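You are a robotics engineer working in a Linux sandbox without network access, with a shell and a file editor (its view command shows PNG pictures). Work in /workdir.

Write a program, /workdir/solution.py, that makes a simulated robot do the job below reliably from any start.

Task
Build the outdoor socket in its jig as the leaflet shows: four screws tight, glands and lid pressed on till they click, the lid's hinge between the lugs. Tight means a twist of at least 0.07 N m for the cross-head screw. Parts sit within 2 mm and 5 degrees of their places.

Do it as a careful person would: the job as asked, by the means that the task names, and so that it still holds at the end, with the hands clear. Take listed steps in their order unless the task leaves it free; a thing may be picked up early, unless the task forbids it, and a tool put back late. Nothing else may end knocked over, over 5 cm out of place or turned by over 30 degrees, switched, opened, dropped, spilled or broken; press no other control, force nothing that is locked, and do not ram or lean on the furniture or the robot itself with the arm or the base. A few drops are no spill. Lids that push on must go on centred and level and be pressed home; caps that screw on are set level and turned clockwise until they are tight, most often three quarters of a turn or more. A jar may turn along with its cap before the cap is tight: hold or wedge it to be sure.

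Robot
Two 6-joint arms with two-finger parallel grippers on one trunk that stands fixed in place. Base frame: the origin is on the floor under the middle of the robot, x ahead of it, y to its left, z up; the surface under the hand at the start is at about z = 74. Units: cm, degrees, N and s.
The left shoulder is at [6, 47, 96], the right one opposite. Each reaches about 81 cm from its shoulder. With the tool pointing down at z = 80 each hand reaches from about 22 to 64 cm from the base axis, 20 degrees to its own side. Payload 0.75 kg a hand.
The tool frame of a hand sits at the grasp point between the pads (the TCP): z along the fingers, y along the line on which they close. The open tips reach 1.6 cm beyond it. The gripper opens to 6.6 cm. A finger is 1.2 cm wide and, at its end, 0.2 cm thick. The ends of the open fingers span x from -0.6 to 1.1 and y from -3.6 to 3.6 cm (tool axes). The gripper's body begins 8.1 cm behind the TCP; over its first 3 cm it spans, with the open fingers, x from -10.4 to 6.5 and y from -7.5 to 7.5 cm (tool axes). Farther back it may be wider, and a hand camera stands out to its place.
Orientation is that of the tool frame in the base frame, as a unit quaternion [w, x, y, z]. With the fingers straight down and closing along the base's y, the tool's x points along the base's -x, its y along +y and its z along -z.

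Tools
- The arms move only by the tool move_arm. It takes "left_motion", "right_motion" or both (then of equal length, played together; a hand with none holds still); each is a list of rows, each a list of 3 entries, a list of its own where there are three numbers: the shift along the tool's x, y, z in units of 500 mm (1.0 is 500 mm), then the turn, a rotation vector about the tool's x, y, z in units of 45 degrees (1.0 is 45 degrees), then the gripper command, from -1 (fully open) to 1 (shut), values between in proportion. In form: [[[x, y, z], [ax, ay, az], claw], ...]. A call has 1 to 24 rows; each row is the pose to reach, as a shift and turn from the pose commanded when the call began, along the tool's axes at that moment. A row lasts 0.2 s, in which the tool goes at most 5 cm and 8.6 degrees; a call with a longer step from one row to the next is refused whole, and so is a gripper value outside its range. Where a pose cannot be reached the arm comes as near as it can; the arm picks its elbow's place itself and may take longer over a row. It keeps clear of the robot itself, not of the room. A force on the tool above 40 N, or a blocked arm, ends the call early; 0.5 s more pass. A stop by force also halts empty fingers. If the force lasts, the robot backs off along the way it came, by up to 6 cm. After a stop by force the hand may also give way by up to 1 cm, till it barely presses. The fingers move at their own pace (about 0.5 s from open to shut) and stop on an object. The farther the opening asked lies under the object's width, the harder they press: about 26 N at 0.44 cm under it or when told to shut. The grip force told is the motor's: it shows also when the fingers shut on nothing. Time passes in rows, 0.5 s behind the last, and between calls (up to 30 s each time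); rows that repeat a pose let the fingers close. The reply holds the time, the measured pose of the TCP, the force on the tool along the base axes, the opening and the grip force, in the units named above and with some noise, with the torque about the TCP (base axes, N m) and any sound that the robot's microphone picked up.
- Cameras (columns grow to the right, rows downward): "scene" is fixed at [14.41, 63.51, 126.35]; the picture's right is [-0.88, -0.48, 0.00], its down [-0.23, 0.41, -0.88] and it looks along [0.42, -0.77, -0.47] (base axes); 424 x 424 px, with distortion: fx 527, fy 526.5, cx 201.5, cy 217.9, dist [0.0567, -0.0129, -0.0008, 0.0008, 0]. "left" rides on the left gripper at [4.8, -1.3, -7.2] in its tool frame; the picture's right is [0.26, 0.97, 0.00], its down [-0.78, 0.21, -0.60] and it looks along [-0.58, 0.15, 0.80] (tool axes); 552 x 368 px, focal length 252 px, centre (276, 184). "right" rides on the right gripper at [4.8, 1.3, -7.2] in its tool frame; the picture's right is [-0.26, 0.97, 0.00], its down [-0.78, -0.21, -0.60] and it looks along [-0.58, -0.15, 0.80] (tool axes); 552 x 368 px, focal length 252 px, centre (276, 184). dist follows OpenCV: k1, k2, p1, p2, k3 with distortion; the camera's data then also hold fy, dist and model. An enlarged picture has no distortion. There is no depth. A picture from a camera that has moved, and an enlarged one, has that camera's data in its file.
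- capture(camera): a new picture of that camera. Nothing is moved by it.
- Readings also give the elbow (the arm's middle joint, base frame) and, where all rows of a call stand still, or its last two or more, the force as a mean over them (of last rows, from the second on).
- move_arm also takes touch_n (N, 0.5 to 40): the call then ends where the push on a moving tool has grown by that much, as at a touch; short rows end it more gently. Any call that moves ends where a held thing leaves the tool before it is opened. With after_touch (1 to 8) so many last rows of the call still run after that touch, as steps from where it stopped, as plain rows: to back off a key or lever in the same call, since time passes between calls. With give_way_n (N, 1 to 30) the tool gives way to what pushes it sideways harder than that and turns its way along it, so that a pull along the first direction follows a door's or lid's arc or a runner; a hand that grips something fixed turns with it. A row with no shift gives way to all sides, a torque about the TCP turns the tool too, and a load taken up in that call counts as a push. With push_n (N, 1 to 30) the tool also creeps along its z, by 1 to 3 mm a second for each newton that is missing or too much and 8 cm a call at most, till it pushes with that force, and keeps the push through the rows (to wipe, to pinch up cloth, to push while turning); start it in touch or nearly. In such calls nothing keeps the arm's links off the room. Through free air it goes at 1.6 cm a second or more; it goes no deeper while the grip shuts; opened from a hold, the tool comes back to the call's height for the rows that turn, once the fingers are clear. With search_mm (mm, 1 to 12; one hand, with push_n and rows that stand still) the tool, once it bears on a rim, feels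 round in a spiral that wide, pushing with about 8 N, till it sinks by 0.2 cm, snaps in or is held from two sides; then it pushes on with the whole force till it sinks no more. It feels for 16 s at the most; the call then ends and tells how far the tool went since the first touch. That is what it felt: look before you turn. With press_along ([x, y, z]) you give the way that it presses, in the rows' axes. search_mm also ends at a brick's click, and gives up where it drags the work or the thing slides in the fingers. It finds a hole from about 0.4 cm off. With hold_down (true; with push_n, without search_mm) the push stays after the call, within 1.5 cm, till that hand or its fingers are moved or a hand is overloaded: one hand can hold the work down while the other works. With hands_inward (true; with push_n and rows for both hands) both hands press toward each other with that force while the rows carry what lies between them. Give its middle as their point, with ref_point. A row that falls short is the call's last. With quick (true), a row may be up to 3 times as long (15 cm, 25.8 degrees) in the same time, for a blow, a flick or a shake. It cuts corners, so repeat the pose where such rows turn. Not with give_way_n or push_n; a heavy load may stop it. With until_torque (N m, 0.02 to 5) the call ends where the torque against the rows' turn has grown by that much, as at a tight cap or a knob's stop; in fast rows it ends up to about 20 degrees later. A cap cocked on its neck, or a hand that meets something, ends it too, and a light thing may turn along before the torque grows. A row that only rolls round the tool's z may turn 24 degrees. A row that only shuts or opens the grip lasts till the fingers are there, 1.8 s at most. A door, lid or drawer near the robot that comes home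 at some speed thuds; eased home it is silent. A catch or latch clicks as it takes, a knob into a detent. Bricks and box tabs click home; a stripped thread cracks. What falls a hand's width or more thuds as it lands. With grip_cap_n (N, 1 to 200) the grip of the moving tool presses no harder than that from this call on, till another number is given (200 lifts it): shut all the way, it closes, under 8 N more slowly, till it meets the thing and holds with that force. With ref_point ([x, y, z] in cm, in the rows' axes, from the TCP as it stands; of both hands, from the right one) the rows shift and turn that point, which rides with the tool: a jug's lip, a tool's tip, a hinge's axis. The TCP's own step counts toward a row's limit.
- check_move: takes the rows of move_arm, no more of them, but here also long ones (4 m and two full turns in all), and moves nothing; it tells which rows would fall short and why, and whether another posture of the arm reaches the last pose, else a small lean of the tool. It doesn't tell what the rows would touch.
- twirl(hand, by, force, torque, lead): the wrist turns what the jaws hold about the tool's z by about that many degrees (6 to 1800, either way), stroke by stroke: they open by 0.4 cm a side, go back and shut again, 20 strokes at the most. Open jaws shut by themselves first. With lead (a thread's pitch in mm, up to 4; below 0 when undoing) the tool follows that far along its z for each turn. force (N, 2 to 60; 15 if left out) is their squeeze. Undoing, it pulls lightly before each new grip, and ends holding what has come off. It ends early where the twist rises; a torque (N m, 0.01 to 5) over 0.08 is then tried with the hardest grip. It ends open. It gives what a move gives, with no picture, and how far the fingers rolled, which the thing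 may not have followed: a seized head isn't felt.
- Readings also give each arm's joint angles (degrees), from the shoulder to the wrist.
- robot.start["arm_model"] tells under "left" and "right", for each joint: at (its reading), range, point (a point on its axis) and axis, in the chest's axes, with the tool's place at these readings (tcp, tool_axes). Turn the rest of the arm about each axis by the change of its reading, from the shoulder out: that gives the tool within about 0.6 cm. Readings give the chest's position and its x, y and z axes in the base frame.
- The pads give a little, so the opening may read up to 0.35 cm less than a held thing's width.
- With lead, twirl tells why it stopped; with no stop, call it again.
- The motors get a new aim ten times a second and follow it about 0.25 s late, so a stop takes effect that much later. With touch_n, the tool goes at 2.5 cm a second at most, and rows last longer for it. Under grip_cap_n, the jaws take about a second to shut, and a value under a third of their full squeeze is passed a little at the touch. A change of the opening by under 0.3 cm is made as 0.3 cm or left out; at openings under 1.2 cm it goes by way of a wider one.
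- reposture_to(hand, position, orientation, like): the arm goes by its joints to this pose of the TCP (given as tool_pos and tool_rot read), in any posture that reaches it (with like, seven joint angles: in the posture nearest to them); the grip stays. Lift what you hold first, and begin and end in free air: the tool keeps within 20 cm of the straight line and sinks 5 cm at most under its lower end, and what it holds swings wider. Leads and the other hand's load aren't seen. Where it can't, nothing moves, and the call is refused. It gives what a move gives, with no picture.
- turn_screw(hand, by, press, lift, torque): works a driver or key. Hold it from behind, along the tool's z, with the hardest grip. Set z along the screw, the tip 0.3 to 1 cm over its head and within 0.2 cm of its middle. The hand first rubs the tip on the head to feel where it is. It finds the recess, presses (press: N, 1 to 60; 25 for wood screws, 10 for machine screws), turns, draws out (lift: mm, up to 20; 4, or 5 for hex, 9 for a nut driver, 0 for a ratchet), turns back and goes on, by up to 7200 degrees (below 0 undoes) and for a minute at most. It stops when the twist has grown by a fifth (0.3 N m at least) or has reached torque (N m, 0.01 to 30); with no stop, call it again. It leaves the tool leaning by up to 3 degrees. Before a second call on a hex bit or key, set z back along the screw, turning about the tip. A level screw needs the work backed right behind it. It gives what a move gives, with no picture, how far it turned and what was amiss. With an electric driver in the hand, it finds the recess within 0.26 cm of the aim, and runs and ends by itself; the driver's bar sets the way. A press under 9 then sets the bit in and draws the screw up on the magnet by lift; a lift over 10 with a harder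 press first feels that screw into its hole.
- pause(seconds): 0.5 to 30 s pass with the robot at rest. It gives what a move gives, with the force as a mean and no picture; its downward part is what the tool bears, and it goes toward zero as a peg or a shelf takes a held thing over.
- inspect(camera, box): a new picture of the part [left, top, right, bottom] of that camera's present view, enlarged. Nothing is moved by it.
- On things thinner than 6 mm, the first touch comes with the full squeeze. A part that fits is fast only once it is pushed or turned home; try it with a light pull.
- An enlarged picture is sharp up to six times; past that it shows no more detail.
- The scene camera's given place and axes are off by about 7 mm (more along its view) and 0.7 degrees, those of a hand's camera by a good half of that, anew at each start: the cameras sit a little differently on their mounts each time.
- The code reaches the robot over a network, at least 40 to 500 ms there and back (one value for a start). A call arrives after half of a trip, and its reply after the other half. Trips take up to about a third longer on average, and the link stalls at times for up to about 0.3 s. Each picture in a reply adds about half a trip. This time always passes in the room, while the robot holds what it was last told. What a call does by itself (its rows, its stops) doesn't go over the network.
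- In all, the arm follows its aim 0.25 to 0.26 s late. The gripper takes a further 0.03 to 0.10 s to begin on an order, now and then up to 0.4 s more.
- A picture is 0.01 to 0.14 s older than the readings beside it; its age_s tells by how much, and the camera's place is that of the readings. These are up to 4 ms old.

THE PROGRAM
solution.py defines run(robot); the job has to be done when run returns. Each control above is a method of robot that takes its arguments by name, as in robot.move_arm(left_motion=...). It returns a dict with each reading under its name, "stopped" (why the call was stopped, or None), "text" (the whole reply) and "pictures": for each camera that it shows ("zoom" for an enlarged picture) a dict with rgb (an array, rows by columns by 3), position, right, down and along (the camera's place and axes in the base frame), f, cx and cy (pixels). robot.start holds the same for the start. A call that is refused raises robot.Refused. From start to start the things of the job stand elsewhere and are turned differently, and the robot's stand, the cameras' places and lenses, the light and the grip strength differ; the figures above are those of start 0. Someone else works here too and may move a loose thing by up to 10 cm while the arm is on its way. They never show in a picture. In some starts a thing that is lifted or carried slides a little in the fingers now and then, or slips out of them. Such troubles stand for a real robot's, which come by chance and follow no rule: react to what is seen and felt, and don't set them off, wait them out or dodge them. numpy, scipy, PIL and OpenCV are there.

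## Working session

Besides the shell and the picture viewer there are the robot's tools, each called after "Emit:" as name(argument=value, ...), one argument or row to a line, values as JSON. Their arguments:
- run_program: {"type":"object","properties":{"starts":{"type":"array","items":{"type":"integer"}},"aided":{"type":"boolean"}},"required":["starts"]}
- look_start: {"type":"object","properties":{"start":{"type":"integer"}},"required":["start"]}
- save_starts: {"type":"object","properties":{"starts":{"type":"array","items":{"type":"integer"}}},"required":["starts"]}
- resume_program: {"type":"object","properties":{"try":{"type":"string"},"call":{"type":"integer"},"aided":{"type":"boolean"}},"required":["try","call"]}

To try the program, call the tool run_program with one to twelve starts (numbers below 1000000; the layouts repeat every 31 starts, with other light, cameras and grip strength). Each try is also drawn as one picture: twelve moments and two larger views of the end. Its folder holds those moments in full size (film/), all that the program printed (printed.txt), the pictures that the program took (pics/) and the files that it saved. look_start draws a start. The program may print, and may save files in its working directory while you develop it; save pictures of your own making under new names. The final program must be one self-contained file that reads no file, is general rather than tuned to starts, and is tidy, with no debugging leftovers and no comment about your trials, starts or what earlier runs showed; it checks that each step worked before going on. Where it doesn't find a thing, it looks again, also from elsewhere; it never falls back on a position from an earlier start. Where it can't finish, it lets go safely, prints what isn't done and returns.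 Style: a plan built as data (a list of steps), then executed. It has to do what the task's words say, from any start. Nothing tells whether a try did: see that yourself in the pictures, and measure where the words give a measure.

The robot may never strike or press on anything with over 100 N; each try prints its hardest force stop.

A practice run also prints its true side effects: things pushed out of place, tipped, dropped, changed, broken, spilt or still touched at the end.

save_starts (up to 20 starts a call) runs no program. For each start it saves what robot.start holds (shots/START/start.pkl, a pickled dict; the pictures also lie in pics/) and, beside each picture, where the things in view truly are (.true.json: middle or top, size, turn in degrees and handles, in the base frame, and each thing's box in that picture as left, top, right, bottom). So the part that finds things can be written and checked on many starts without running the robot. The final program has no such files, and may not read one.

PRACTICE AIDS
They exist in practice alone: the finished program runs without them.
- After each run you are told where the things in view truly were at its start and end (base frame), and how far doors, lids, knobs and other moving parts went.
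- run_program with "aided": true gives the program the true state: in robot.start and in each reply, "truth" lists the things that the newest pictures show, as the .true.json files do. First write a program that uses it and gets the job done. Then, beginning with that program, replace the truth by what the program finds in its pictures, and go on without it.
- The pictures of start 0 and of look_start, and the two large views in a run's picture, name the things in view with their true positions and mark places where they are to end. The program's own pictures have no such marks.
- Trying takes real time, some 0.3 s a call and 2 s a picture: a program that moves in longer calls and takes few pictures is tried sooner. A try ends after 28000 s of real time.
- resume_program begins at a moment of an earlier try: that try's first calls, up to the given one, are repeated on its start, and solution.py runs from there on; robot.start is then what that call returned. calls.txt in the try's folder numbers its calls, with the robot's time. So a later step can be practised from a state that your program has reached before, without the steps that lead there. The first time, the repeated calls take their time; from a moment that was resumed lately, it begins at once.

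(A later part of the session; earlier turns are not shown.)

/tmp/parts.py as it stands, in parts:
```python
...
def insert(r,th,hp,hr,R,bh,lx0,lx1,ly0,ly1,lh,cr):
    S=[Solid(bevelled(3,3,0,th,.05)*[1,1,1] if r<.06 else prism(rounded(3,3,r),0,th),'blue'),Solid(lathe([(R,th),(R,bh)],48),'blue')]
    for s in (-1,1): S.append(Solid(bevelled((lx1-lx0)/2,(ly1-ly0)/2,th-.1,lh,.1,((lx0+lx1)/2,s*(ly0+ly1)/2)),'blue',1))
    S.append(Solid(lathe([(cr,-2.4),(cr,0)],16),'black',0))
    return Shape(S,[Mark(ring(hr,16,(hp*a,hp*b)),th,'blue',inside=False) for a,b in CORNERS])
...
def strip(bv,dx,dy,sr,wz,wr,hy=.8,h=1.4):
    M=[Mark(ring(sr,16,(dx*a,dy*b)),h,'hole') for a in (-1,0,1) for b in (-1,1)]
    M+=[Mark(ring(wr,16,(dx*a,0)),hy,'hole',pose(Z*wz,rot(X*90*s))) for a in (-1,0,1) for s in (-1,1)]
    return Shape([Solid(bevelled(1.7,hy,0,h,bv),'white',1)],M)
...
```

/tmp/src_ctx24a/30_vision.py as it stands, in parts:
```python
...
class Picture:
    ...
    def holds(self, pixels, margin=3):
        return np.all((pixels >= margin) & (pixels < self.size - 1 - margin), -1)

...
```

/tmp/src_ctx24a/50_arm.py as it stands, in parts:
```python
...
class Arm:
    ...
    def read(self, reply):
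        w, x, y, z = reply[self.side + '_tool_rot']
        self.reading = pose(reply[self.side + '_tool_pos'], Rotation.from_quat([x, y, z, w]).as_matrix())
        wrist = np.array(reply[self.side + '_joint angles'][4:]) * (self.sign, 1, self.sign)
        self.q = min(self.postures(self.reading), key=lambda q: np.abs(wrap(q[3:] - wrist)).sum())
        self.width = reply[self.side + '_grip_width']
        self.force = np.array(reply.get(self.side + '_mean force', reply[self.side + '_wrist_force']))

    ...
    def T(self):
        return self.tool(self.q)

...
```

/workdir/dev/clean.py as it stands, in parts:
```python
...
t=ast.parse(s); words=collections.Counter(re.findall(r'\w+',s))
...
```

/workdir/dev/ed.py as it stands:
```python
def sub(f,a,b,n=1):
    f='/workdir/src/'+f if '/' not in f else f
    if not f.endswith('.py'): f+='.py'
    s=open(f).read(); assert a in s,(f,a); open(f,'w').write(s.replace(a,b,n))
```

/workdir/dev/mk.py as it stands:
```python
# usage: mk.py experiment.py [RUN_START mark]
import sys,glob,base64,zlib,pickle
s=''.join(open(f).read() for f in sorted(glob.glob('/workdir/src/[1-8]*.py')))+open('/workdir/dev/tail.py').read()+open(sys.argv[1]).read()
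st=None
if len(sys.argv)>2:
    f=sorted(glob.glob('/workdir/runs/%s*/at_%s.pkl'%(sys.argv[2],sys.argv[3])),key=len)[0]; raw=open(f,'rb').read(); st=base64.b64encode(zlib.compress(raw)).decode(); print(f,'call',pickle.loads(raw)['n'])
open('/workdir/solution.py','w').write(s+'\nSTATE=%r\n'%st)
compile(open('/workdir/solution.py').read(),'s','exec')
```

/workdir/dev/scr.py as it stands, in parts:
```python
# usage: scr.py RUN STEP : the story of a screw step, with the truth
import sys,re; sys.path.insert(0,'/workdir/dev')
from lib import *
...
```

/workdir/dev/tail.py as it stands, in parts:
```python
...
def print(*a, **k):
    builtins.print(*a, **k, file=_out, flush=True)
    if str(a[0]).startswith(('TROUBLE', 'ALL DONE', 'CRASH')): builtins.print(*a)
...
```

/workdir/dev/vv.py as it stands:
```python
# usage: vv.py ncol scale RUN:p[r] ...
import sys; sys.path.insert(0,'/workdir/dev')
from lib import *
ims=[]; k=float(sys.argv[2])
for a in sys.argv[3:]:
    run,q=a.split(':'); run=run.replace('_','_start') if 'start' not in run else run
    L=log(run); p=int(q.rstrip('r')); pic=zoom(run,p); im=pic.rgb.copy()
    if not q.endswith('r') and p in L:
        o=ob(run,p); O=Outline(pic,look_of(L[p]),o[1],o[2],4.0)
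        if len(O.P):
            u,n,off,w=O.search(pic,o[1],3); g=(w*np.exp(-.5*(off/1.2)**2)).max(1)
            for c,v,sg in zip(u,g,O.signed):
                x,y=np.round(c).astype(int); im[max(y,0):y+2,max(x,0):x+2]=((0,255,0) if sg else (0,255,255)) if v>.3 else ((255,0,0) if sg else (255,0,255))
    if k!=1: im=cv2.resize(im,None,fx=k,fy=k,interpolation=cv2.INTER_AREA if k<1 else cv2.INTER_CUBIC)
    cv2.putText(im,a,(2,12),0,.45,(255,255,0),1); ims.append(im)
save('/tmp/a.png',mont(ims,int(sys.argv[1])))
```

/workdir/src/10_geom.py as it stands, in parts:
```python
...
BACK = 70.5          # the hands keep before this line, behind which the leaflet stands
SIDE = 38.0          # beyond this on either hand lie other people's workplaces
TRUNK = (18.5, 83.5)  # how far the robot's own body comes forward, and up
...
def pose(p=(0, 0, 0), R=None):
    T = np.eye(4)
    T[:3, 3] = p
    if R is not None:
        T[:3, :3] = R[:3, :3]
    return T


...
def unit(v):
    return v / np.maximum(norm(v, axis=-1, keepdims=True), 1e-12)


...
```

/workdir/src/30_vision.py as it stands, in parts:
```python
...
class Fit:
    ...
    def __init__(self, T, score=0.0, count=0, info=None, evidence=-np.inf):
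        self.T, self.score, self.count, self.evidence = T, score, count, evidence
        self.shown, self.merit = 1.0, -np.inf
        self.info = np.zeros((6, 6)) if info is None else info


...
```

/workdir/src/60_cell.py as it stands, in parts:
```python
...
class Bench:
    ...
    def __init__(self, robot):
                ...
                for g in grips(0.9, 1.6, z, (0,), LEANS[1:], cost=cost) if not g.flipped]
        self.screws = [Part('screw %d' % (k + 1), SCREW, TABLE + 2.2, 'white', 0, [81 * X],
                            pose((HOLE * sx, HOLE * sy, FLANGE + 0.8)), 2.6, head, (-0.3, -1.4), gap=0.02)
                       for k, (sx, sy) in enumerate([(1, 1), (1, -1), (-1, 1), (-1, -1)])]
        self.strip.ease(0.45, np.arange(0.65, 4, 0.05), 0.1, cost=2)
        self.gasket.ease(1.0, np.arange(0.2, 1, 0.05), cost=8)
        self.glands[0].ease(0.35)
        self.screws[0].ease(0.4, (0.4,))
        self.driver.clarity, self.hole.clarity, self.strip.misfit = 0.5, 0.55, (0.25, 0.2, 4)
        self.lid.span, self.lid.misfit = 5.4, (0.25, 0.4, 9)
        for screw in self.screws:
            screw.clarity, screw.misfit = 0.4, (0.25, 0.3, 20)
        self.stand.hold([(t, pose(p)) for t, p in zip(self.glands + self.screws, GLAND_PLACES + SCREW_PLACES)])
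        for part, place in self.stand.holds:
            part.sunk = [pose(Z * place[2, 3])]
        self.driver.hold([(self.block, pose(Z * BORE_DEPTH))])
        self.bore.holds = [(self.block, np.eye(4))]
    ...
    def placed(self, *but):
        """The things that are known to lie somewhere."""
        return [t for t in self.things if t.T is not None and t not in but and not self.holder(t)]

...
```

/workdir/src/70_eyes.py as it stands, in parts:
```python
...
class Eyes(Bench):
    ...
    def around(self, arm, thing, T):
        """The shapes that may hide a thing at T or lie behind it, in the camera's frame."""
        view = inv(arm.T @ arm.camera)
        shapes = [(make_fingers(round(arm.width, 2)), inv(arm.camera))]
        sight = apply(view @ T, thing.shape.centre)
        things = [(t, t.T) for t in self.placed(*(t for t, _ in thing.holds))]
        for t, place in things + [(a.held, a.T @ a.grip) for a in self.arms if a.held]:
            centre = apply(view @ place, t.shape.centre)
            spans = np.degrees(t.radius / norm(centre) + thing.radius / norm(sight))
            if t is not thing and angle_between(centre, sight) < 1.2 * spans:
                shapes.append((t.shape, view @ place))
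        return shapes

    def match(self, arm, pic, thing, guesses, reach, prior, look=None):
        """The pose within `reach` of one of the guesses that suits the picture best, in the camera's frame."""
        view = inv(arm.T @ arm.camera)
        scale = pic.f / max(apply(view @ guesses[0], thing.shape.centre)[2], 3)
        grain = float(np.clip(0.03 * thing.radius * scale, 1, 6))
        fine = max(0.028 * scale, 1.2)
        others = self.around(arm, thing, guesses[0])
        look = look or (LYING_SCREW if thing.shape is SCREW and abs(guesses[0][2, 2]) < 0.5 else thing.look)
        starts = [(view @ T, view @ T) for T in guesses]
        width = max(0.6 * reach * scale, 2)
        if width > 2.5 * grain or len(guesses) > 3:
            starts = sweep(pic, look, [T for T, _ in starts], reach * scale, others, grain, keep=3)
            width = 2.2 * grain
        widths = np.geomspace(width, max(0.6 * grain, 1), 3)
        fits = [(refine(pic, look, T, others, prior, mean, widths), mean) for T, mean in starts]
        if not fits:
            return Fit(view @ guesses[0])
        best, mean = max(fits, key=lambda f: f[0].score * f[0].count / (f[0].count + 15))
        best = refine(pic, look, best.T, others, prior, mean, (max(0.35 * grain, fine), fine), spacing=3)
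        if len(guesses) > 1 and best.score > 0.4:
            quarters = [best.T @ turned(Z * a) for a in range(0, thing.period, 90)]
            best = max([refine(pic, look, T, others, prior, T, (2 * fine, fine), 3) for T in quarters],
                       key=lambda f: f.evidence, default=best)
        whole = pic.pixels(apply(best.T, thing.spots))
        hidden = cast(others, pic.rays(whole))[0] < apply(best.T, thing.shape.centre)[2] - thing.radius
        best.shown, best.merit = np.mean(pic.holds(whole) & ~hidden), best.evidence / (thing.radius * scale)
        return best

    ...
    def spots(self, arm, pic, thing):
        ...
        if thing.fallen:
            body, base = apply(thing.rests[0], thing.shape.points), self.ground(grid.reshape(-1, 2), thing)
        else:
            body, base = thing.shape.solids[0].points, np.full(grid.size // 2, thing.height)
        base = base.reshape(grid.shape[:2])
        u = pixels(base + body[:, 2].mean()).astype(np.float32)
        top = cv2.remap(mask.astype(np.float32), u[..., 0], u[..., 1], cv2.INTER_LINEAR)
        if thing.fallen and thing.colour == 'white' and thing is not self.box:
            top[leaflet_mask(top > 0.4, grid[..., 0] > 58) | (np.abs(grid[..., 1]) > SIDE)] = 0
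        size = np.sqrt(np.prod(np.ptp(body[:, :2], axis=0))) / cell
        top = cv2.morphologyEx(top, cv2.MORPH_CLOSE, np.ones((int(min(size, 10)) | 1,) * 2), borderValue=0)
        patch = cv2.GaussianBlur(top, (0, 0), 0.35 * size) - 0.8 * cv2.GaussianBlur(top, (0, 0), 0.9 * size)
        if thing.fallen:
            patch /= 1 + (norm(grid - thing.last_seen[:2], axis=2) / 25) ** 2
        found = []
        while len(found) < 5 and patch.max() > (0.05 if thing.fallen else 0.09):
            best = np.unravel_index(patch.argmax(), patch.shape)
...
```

```bash
cd /workdir && export OMP_NUM_THREADS=1 OPENBLAS_NUM_THREADS=1 && cat > /tmp/ed1.py <<'E'
import sys; sys.path.insert(0,'/workdir/dev')
from ed import sub
sub('10_geom',"SIDE = 38.0          # beyond this on either hand lie other people's workplaces","SIDE = 42.0          # other people's workplaces begin this far beside the jig")
sub('70_eyes',"(np.abs(grid[..., 1]) > SIDE)] = 0","(np.abs(grid[..., 1] - self.jig.T[1, 3]) > SIDE)] = 0")
sub('30_vision',"self.shown, self.merit = 1.0, -np.inf","self.shown, self.merit = 1.0, 0.0")
sub('70_eyes',"best.shown, best.merit = np.mean(pic.holds(whole) & ~hidden), best.evidence / (thing.radius * scale)","best.shown, best.merit = np.mean(pic.holds(whole) & ~hidden), max(best.evidence, 0) / (thing.radius * scale)")
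sub('70_eyes','''        things = [(t, t.T) for t in self.placed(*(t for t, _ in thing.holds))]
''','''        back = pose(view[:3, :3].T @ unit(sight) * 0.5 * (thing is self.hole))     # its own flange does not hide a hole
        things = [(t, back @ t.T) for t in self.placed(*(t for t, _ in thing.holds))]
''')
sub('60_cell',"self.driver.clarity, self.hole.clarity, self.strip.misfit = 0.5, 0.55, (0.25, 0.2, 4)","self.driver.clarity, self.hole.clarity, self.strip.misfit = 0.5, 0.42, (0.25, 0.2, 4)")
E
python3 /tmp/ed1.py; python3 dev/clean.py; grep -n "merit" src/70_eyes.py | cut -c1-120; for r in runs/086_*; do echo "$r: $(grep -o 'sees [a-z ]*[0-9]* 0.00 n0' $r/dev.txt | sed 's/sees //; s/ 0.00 n0//; s/ [0-9]$//' | sort | uniq -c | tr '\n' ' ' | tr -s ' ')"; done
```

```text
attrs never read set()
globals never read []
2633 lines; over 120: 0 prints 3
102:        best.shown, best.merit = np.mean(pic.holds(whole) & ~hidden), max(best.evidence, 0) / (thing.radius * scale)
267:            return fit.evidence > 0.42 * fit.count and fit.shown > 0.6 and fit.merit > 1.2 * thing.clarity
321:            fit.merit *= self.credit(arm, thing, arm.T @ arm.camera @ fit.T)
322:            if fit.merit > best.merit:
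324:            if best.merit > 2 * thing.clarity:
326:        if best.merit < 1.2 * thing.sure or best.shown < 0.6:
327:            return middle(best) if best.merit > 0.5 * thing.sure else None
runs/086_start332:  1 screw 2 screw hole 
runs/086_start333:  2 screw 1 screw hole 
runs/086_start334:  3 screw hole 
runs/086_start335:  2 screw 6 screw hole 
runs/086_start336:  4 screw hole 
runs/086_start337:  1 jig 20 screw 
runs/086_start338:  1 screw 4 screw hole 
runs/086_start339:  1 screw 4 screw hole 
runs/086_start340:  16 screw hole 
runs/086_start341:  3 screw 1 screw hole 
runs/086_start342:  2 screw 
runs/086_start343:  14 screw hole 
```

```bash
cd /workdir && export OMP_NUM_THREADS=1 OPENBLAS_NUM_THREADS=1 && cat > /tmp/t.py <<'E'
import sys,re,glob,collections,numpy as np
S=collections.defaultdict(list); picks=collections.defaultdict(lambda:[0,0]); calls=collections.defaultdict(list); slips=collections.Counter()
for r in sorted(glob.glob('/workdir/runs/086_*')+glob.glob('/workdir/runs/082_*')+glob.glob('/workdir/runs/080_*')):
    t=open(r+'/dev.txt').read()
    marks=[int(x) for x in re.findall(r'MARK s\d+ call (\d+)',t)]
    for k,(a,b) in enumerate(zip(marks,marks[1:])): calls[k].append(b-a)
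    for m in re.finditer(r'^STEP (\d+) .*?(?=^STEP |\Z)',t,re.S|re.M):
        k=int(m.group(1)); k=9 if 9<=k<=12 else 13 if 13<=k<=16 else k; s=m.group(0)
        slips[k]+=len(re.findall('TROUBLE.*slipped',s))
        if 'slipped' in s: continue
        for n,sc,c,re_ in re.findall(r'sees ([a-z ]+?)(?: \d)? (\d\.\d+) n(\d+) reach ([\d.]+)',s):
            if float(re_)<1.5: S[k,n].append((float(sc),int(c)))
        for x in re.findall(r'\] pick \((\w+)',s): picks[k][x=='False']+=1
for k,v in sorted(S.items()):
    v=np.array(v)
    if len(v)>15: print(k,len(v),np.percentile(v[:,0],[2,10,50]).round(2),'n<40: %d'%(v[:,1]<40).sum())
print(dict(picks)); print(dict(slips))
for k,v in calls.items(): print(k,np.percentile(v,[10,50,90,100]).round(),end='; ')
E
python3 /tmp/t.py
```

```text
(1, 'jig') 45 [0.59 0.64 0.7 ] n<40: 0
(2, 'box') 55 [0.22 0.29 0.84] n<40: 0
(2, 'electric driver') 36 [0.72 0.74 0.78] n<40: 0
(2, 'gasket') 47 [0.2  0.27 0.97] n<40: 0
(2, 'insert') 39 [0.24 0.83 0.9 ] n<40: 0
(2, 'jig') 76 [0.63 0.67 0.7 ] n<40: 0
(2, 'lid') 38 [0.45 0.79 0.86] n<40: 0
(2, 'stand') 36 [0.7  0.74 0.81] n<40: 0
(2, 'terminal strip') 46 [0.22 0.28 0.96] n<40: 0
(3, 'box') 286 [0.58 0.66 0.78] n<40: 0
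(3, 'jig') 122 [0.73 0.79 0.88] n<40: 1
(4, 'box') 33 [0.43 0.66 0.78] n<40: 0
(4, 'electric driver') 116 [0.77 0.82 0.9 ] n<40: 0
(4, 'jig') 256 [0.39 0.45 0.72] n<40: 0
(4, 'terminal strip') 529 [0.66 0.8  0.93] n<40: 0
(5, 'electric driver') 40 [0.7  0.74 0.81] n<40: 0
(5, 'hole in the tool block') 27 [0.89 0.92 0.95] n<40: 0
(5, 'jig') 95 [0.46 0.5  0.61] n<40: 0
(5, 'right gland') 268 [0.49 0.54 0.78] n<40: 0
(5, 'stand') 31 [0.72 0.75 0.8 ] n<40: 0
(6, 'jig') 114 [0.54 0.57 0.66] n<40: 0
(6, 'left gland') 550 [0.35 0.44 0.58] n<40: 1
(6, 'stand') 37 [0.72 0.75 0.85] n<40: 0
(7, 'gasket') 485 [0.82 0.87 0.98] n<40: 0
(7, 'jig') 180 [0.68 0.72 0.79] n<40: 0
(8, 'insert') 383 [0.8  0.83 0.89] n<40: 0
(8, 'jig') 192 [0.76 0.81 0.91] n<40: 0
(9, 'jig') 284 [0.59 0.62 0.71] n<40: 0
(9, 'screw') 3345 [0.24 0.4  0.72] n<40: 179
(9, 'screw hole') 643 [0.   0.   0.63] n<40: 196
(9, 'stand') 135 [0.69 0.74 0.85] n<40: 0
(13, 'electric driver') 393 [0.79 0.84 0.9 ] n<40: 0
(13, 'jig') 418 [0.65 0.71 0.83] n<40: 0
(13, 'screw') 137 [0.58 0.63 0.69] n<40: 0
(17, 'electric driver') 102 [0.75 0.78 0.83] n<40: 0
(17, 'hole in the tool block') 68 [0.91 0.93 0.95] n<40: 0
(18, 'jig') 197 [0.76 0.8  0.86] n<40: 0
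(18, 'lid') 534 [0.63 0.74 0.86] n<40: 0
{3: [51, 4], 4: [72, 5], 5: [37, 0], 6: [72, 5], 7: [65, 2], 8: [46, 4], 9: [138, 1], 18: [68, 3]}
{0: 0, 1: 0, 2: 0, 3: 2, 4: 1, 5: 0, 6: 0, 7: 4, 8: 3, 9: 5, 13: 0, 17: 0, 18: 0, 19: 0}
0 [ 8. 10. 14. 14.]; 1 [12. 12. 16. 28.]; 2 [19. 21. 33. 48.]; 3 [ 49.  75.  89. 108.]; 4 [ 65.  94. 176. 578.]; 5 [ 38.  44.  82. 182.]; 6 [ 70.  77.  90. 126.]; 7 [ 70.  77.  92. 126.]; 8 [ 48.  66. 102. 173.]; 9 [ 42.  50.  94. 436.]; 10 [ 42.  49.  62. 113.]; 11 [38. 49. 76. 90.]; 12 [ 41.  50.  68. 141.]; 13 [33. 37. 42. 92.]; 14 [18. 20. 24. 42.]; 15 [18. 20. 22. 38.]; 16 [18. 20. 24. 27.]; 17 [32. 33. 36. 37.]; 18 [ 88. 100. 110. 162.]; 
```

```bash
cd /workdir && export OMP_NUM_THREADS=1 OPENBLAS_NUM_THREADS=1 && sed -n '/^STEP 6/,/^STEP 7/p' runs/086_start336/dev.txt | grep "sees\|plan\|pick\|line up\|press" | cut -c1-125; grep -h -B4 "TROUBLE.*screw.*slipped" runs/08[026]_*/dev.txt | grep -v "chi\|bearing" | cut -c1-110; grep -l "TROUBLE.*screw.*slipped" runs/08[026]_*/dev.txt; grep -h "TROUBLE in [56]" runs/0[78]*/dev.txt | cut -c1-110 | sort | uniq -c | sort -rn | head
```

```text
STEP 6 press in the left gland
[228] plan ('left gland', (False,), 'right', 30, array([-0.  ,  0.13,  0.6 ]), 'n', array([29., -3.]), 0, array([-0.  ,  0.5 
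  [233 p63] r sees stand 0.93 n449 reach 1.3 d [ 0.14 -0.13 -0.03] [-0.2 -0.1 -0.6]
  [234 p64] r sees left gland 0.94 n228 reach 0.7 d [-0.   -0.    0.01] [0.7 0.7 0.4]
  [236 p65] r sees left gland 0.94 n240 reach 0.4 d [-0.06 -0.02 -0.04] [ 0.2  0.3 -0. ]
  [241 p66] r sees left gland 0.88 n296 reach 0.3 d [-0.    0.02 -0.01] [ 0.4  0.5 -0.1]
[241] pick (True, 2.2, array([ 0.01,  0.01, -0.06,  0.7 ,  0.4 , -0.21]))
  [244 p67] r sees left gland 0.53 n298 reach 0.2 d [ 0.    0.02 -0.01] [0.2 0.1 0. ]
  [244 p67] r sees left gland 0.52 n300 reach 0.8 d [ 0.    0.02 -0.01] [ 0.3 -0.  -3.8]
  [255 p68] r sees left gland 0.75 n281 reach 1.1 d [ 0.03 -0.03 -0.02] [ 0.8 -0.3 -0.6]
[256] plan ('left gland', (False,), 'left', 60, array([-0.1 , -0.08,  0.6 ]), 'F', array([51.29, -2.88]), -128, array([-0.  ,
  [263 p69] l sees left gland 0.85 n240 reach 1.7 d [ 0.   -0.22 -0.01] [-0.9 -1.5  0.8]
  [265 p70] l sees left gland 0.75 n335 reach 0.8 d [ 0.01  0.02 -0.05] [-0.5 -0.7  0. ]
  [270 p71] l sees left gland 0.49 n342 reach 0.3 d [-0.11 -0.02 -0.38] [-2.8  2.4  0.2]
  [270 p71] l sees left gland 0.53 n307 reach 0.8 d [-0.29 -0.03 -1.03] [-4.9  6.5  7.7]
[270] pick (True, 2.17, array([-0.05, -0.04,  0.03,  0.02, -0.01,  0.02]))
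  [275 p72] l sees jig 0.72 n490 reach 0.7 d [0.12 0.26 0.  ] [ 0.7 -0.4  0.9]
  [278 p73] l sees left gland 0.53 n330 reach 0.2 d [-0.02 -0.01 -0.01] [ 0.2  0.1 -2. ]
  [278 p73] l sees left gland 0.54 n338 reach 0.8 d [-0.04 -0.01 -0.02] [ 1.2  3.8 -3. ]
  [279 p74] l sees jig 0.70 n538 reach 0.2 d [-0.06  0.05 -0.07] [ 0.5 -0.  -0.6]
  line up [-0.04  0.87  0.04] [-0.   0.4  0.5]
  [282 p75] l sees left gland 0.46 n327 reach 0.2 d [-0.01 -0.02  0.01] [-1.  -0.1 -1.2]
  [282 p75] l sees left gland 0.43 n330 reach 0.8 d [-0.05 -0.04 -0.04] [ 3.3  5.2 -4.2]
  [283 p76] l sees jig 0.62 n657 reach 0.1 d [-0.03 -0.01 -0.03] [ 0.3 -0.1 -0.5]
  line up [-0.01  0.06  0.05] [0.  0.1 0. ]
   press 10 [-0.14 -0.07  0.1 ] [-0.8 11.7 -1.2]
   press 14 [-0.2  -0.21  0.13] [ 1.2 13.5 -2.8]
  doubt 0.09
  doubt 0.09
  [542] STOPPED stopped in row 13 (right hand): the held thing left the tool; the commanded pose is now the me
  [542]  heard: thud
TROUBLE in 10 stand screw 2 in its hole : the screw 2 slipped out of the fingers
--
  doubt 0.09
  doubt 0.09
  doubt 0.09
  [758] STOPPED stopped in row 4 (right hand): the held thing left the tool; the commanded pose is now the mea
TROUBLE in 11 stand screw 3 in its hole : the screw 3 slipped out of the fingers
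--
  doubt 0.09
  doubt 0.09
  doubt 0.09
  [1088] STOPPED stopped in row 8 (right hand): the held thing left the tool; the commanded pose is now the me
TROUBLE in 10 stand screw 2 in its hole : the screw 2 slipped out of the fingers
--
  [482 p133] l sees screw 1 0.91 n209 reach 0.2 d [-0.01  0.01  0.  ] [ 0.3 -0.1 -0. ]
  [483 p134] l sees screw hole 0.18 n60 reach 0.2 d [ 0.1   0.07 -0.03] [0. 0. 0.]
  line up [-0.14 -0.14  0.06] [ 0.2 -0.  -0.1]
  [484] STOPPED stopped in row 7 (left hand): the held thing left the tool; the commanded pose is now the meas
TROUBLE in 9 stand screw 1 in its hole : the screw 1 slipped out of the fingers
--
  [558 p150] r sees screw hole 0.52 n62 reach 0.2 d [ 0.02 -0.01  0.01] [ 0. -0. -0.]
  line up [-0.01 -0.3   0.72] [-1.2  0.3 -0.3]
  [562] STOPPED stopped in row 4 (right hand): the held thing left the tool; the commanded pose is now the mea
TROUBLE in 9 stand screw 1 in its hole : the screw 1 slipped out of the fingers
runs/080_start304/dev.txt
runs/080_start306/dev.txt
runs/080_start308/dev.txt
runs/082_start324/dev.txt
runs/086_start337/dev.txt
      5 TROUBLE in 5 press in the right gland : the right gland slipped out of the fingers
      4 TROUBLE in 5 press in the right gland : the right arm fell short of a pose
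      2 TROUBLE in 5 press in the right gland : the right gland did not click
      1 TROUBLE in 6 press in the left gland : the right arm fell short of a pose
      1 TROUBLE in 6 press in the left gland : the left gland slipped out of the fingers
      1 TROUBLE in 6 press in the left gland : the left gland did not click
      1 TROUBLE in 6 press in the left gland : the left arm was stopped: stopped in row 8 (left hand): the force on th
      1 TROUBLE in 6 press in the left gland : the insert slipped out of the fingers
      1 TROUBLE in 6 press in the left gland : could not get hold of the left gland
      1 TROUBLE in 5 press in the right gland : there is no free way for the right arm
```

```bash
cd /workdir && export OMP_NUM_THREADS=1 OPENBLAS_NUM_THREADS=1 && python3 dev/vv.py 3 0.75 086_336:67 086_336:71 086_336:75 086_336:67r 086_336:71r 086_336:75r
```

```text
(no output)
```

View /tmp/a.png

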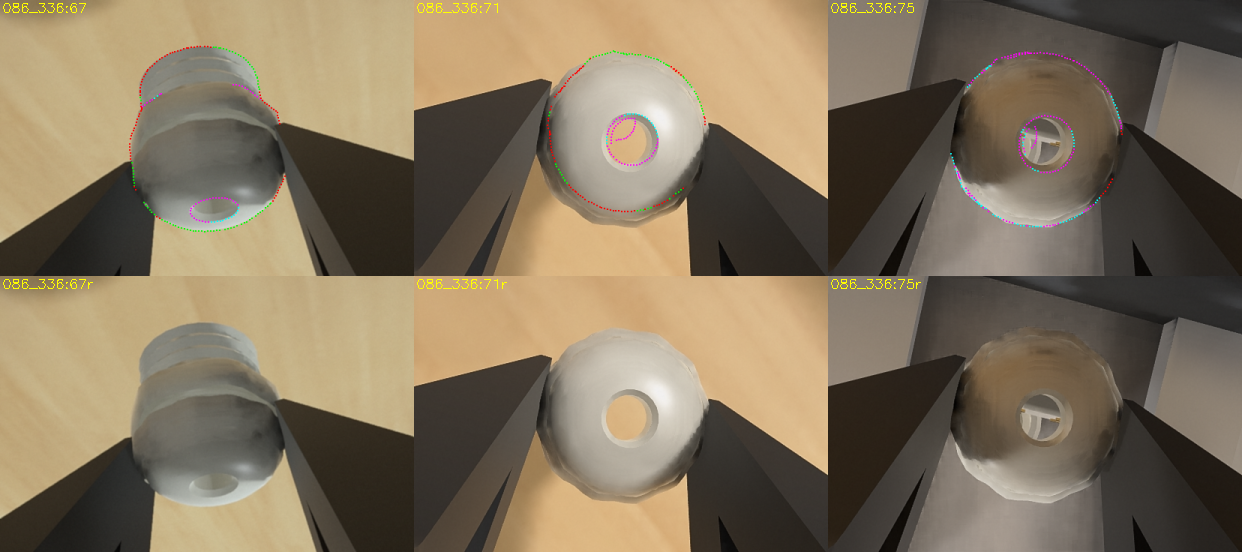

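```bash
cd /workdir && export OMP_NUM_THREADS=1 OPENBLAS_NUM_THREADS=1 && (echo "SEED=2; MOST=1; ODDS=dict(screw=.55); LATE=dict(screw=.15); SPREAD=dict(screw=2); UPTO=12; CAP=560"; cat dev/stress.py) > /tmp/e.py; python3 dev/mk.py /tmp/e.py
```

```text
(no output)
```

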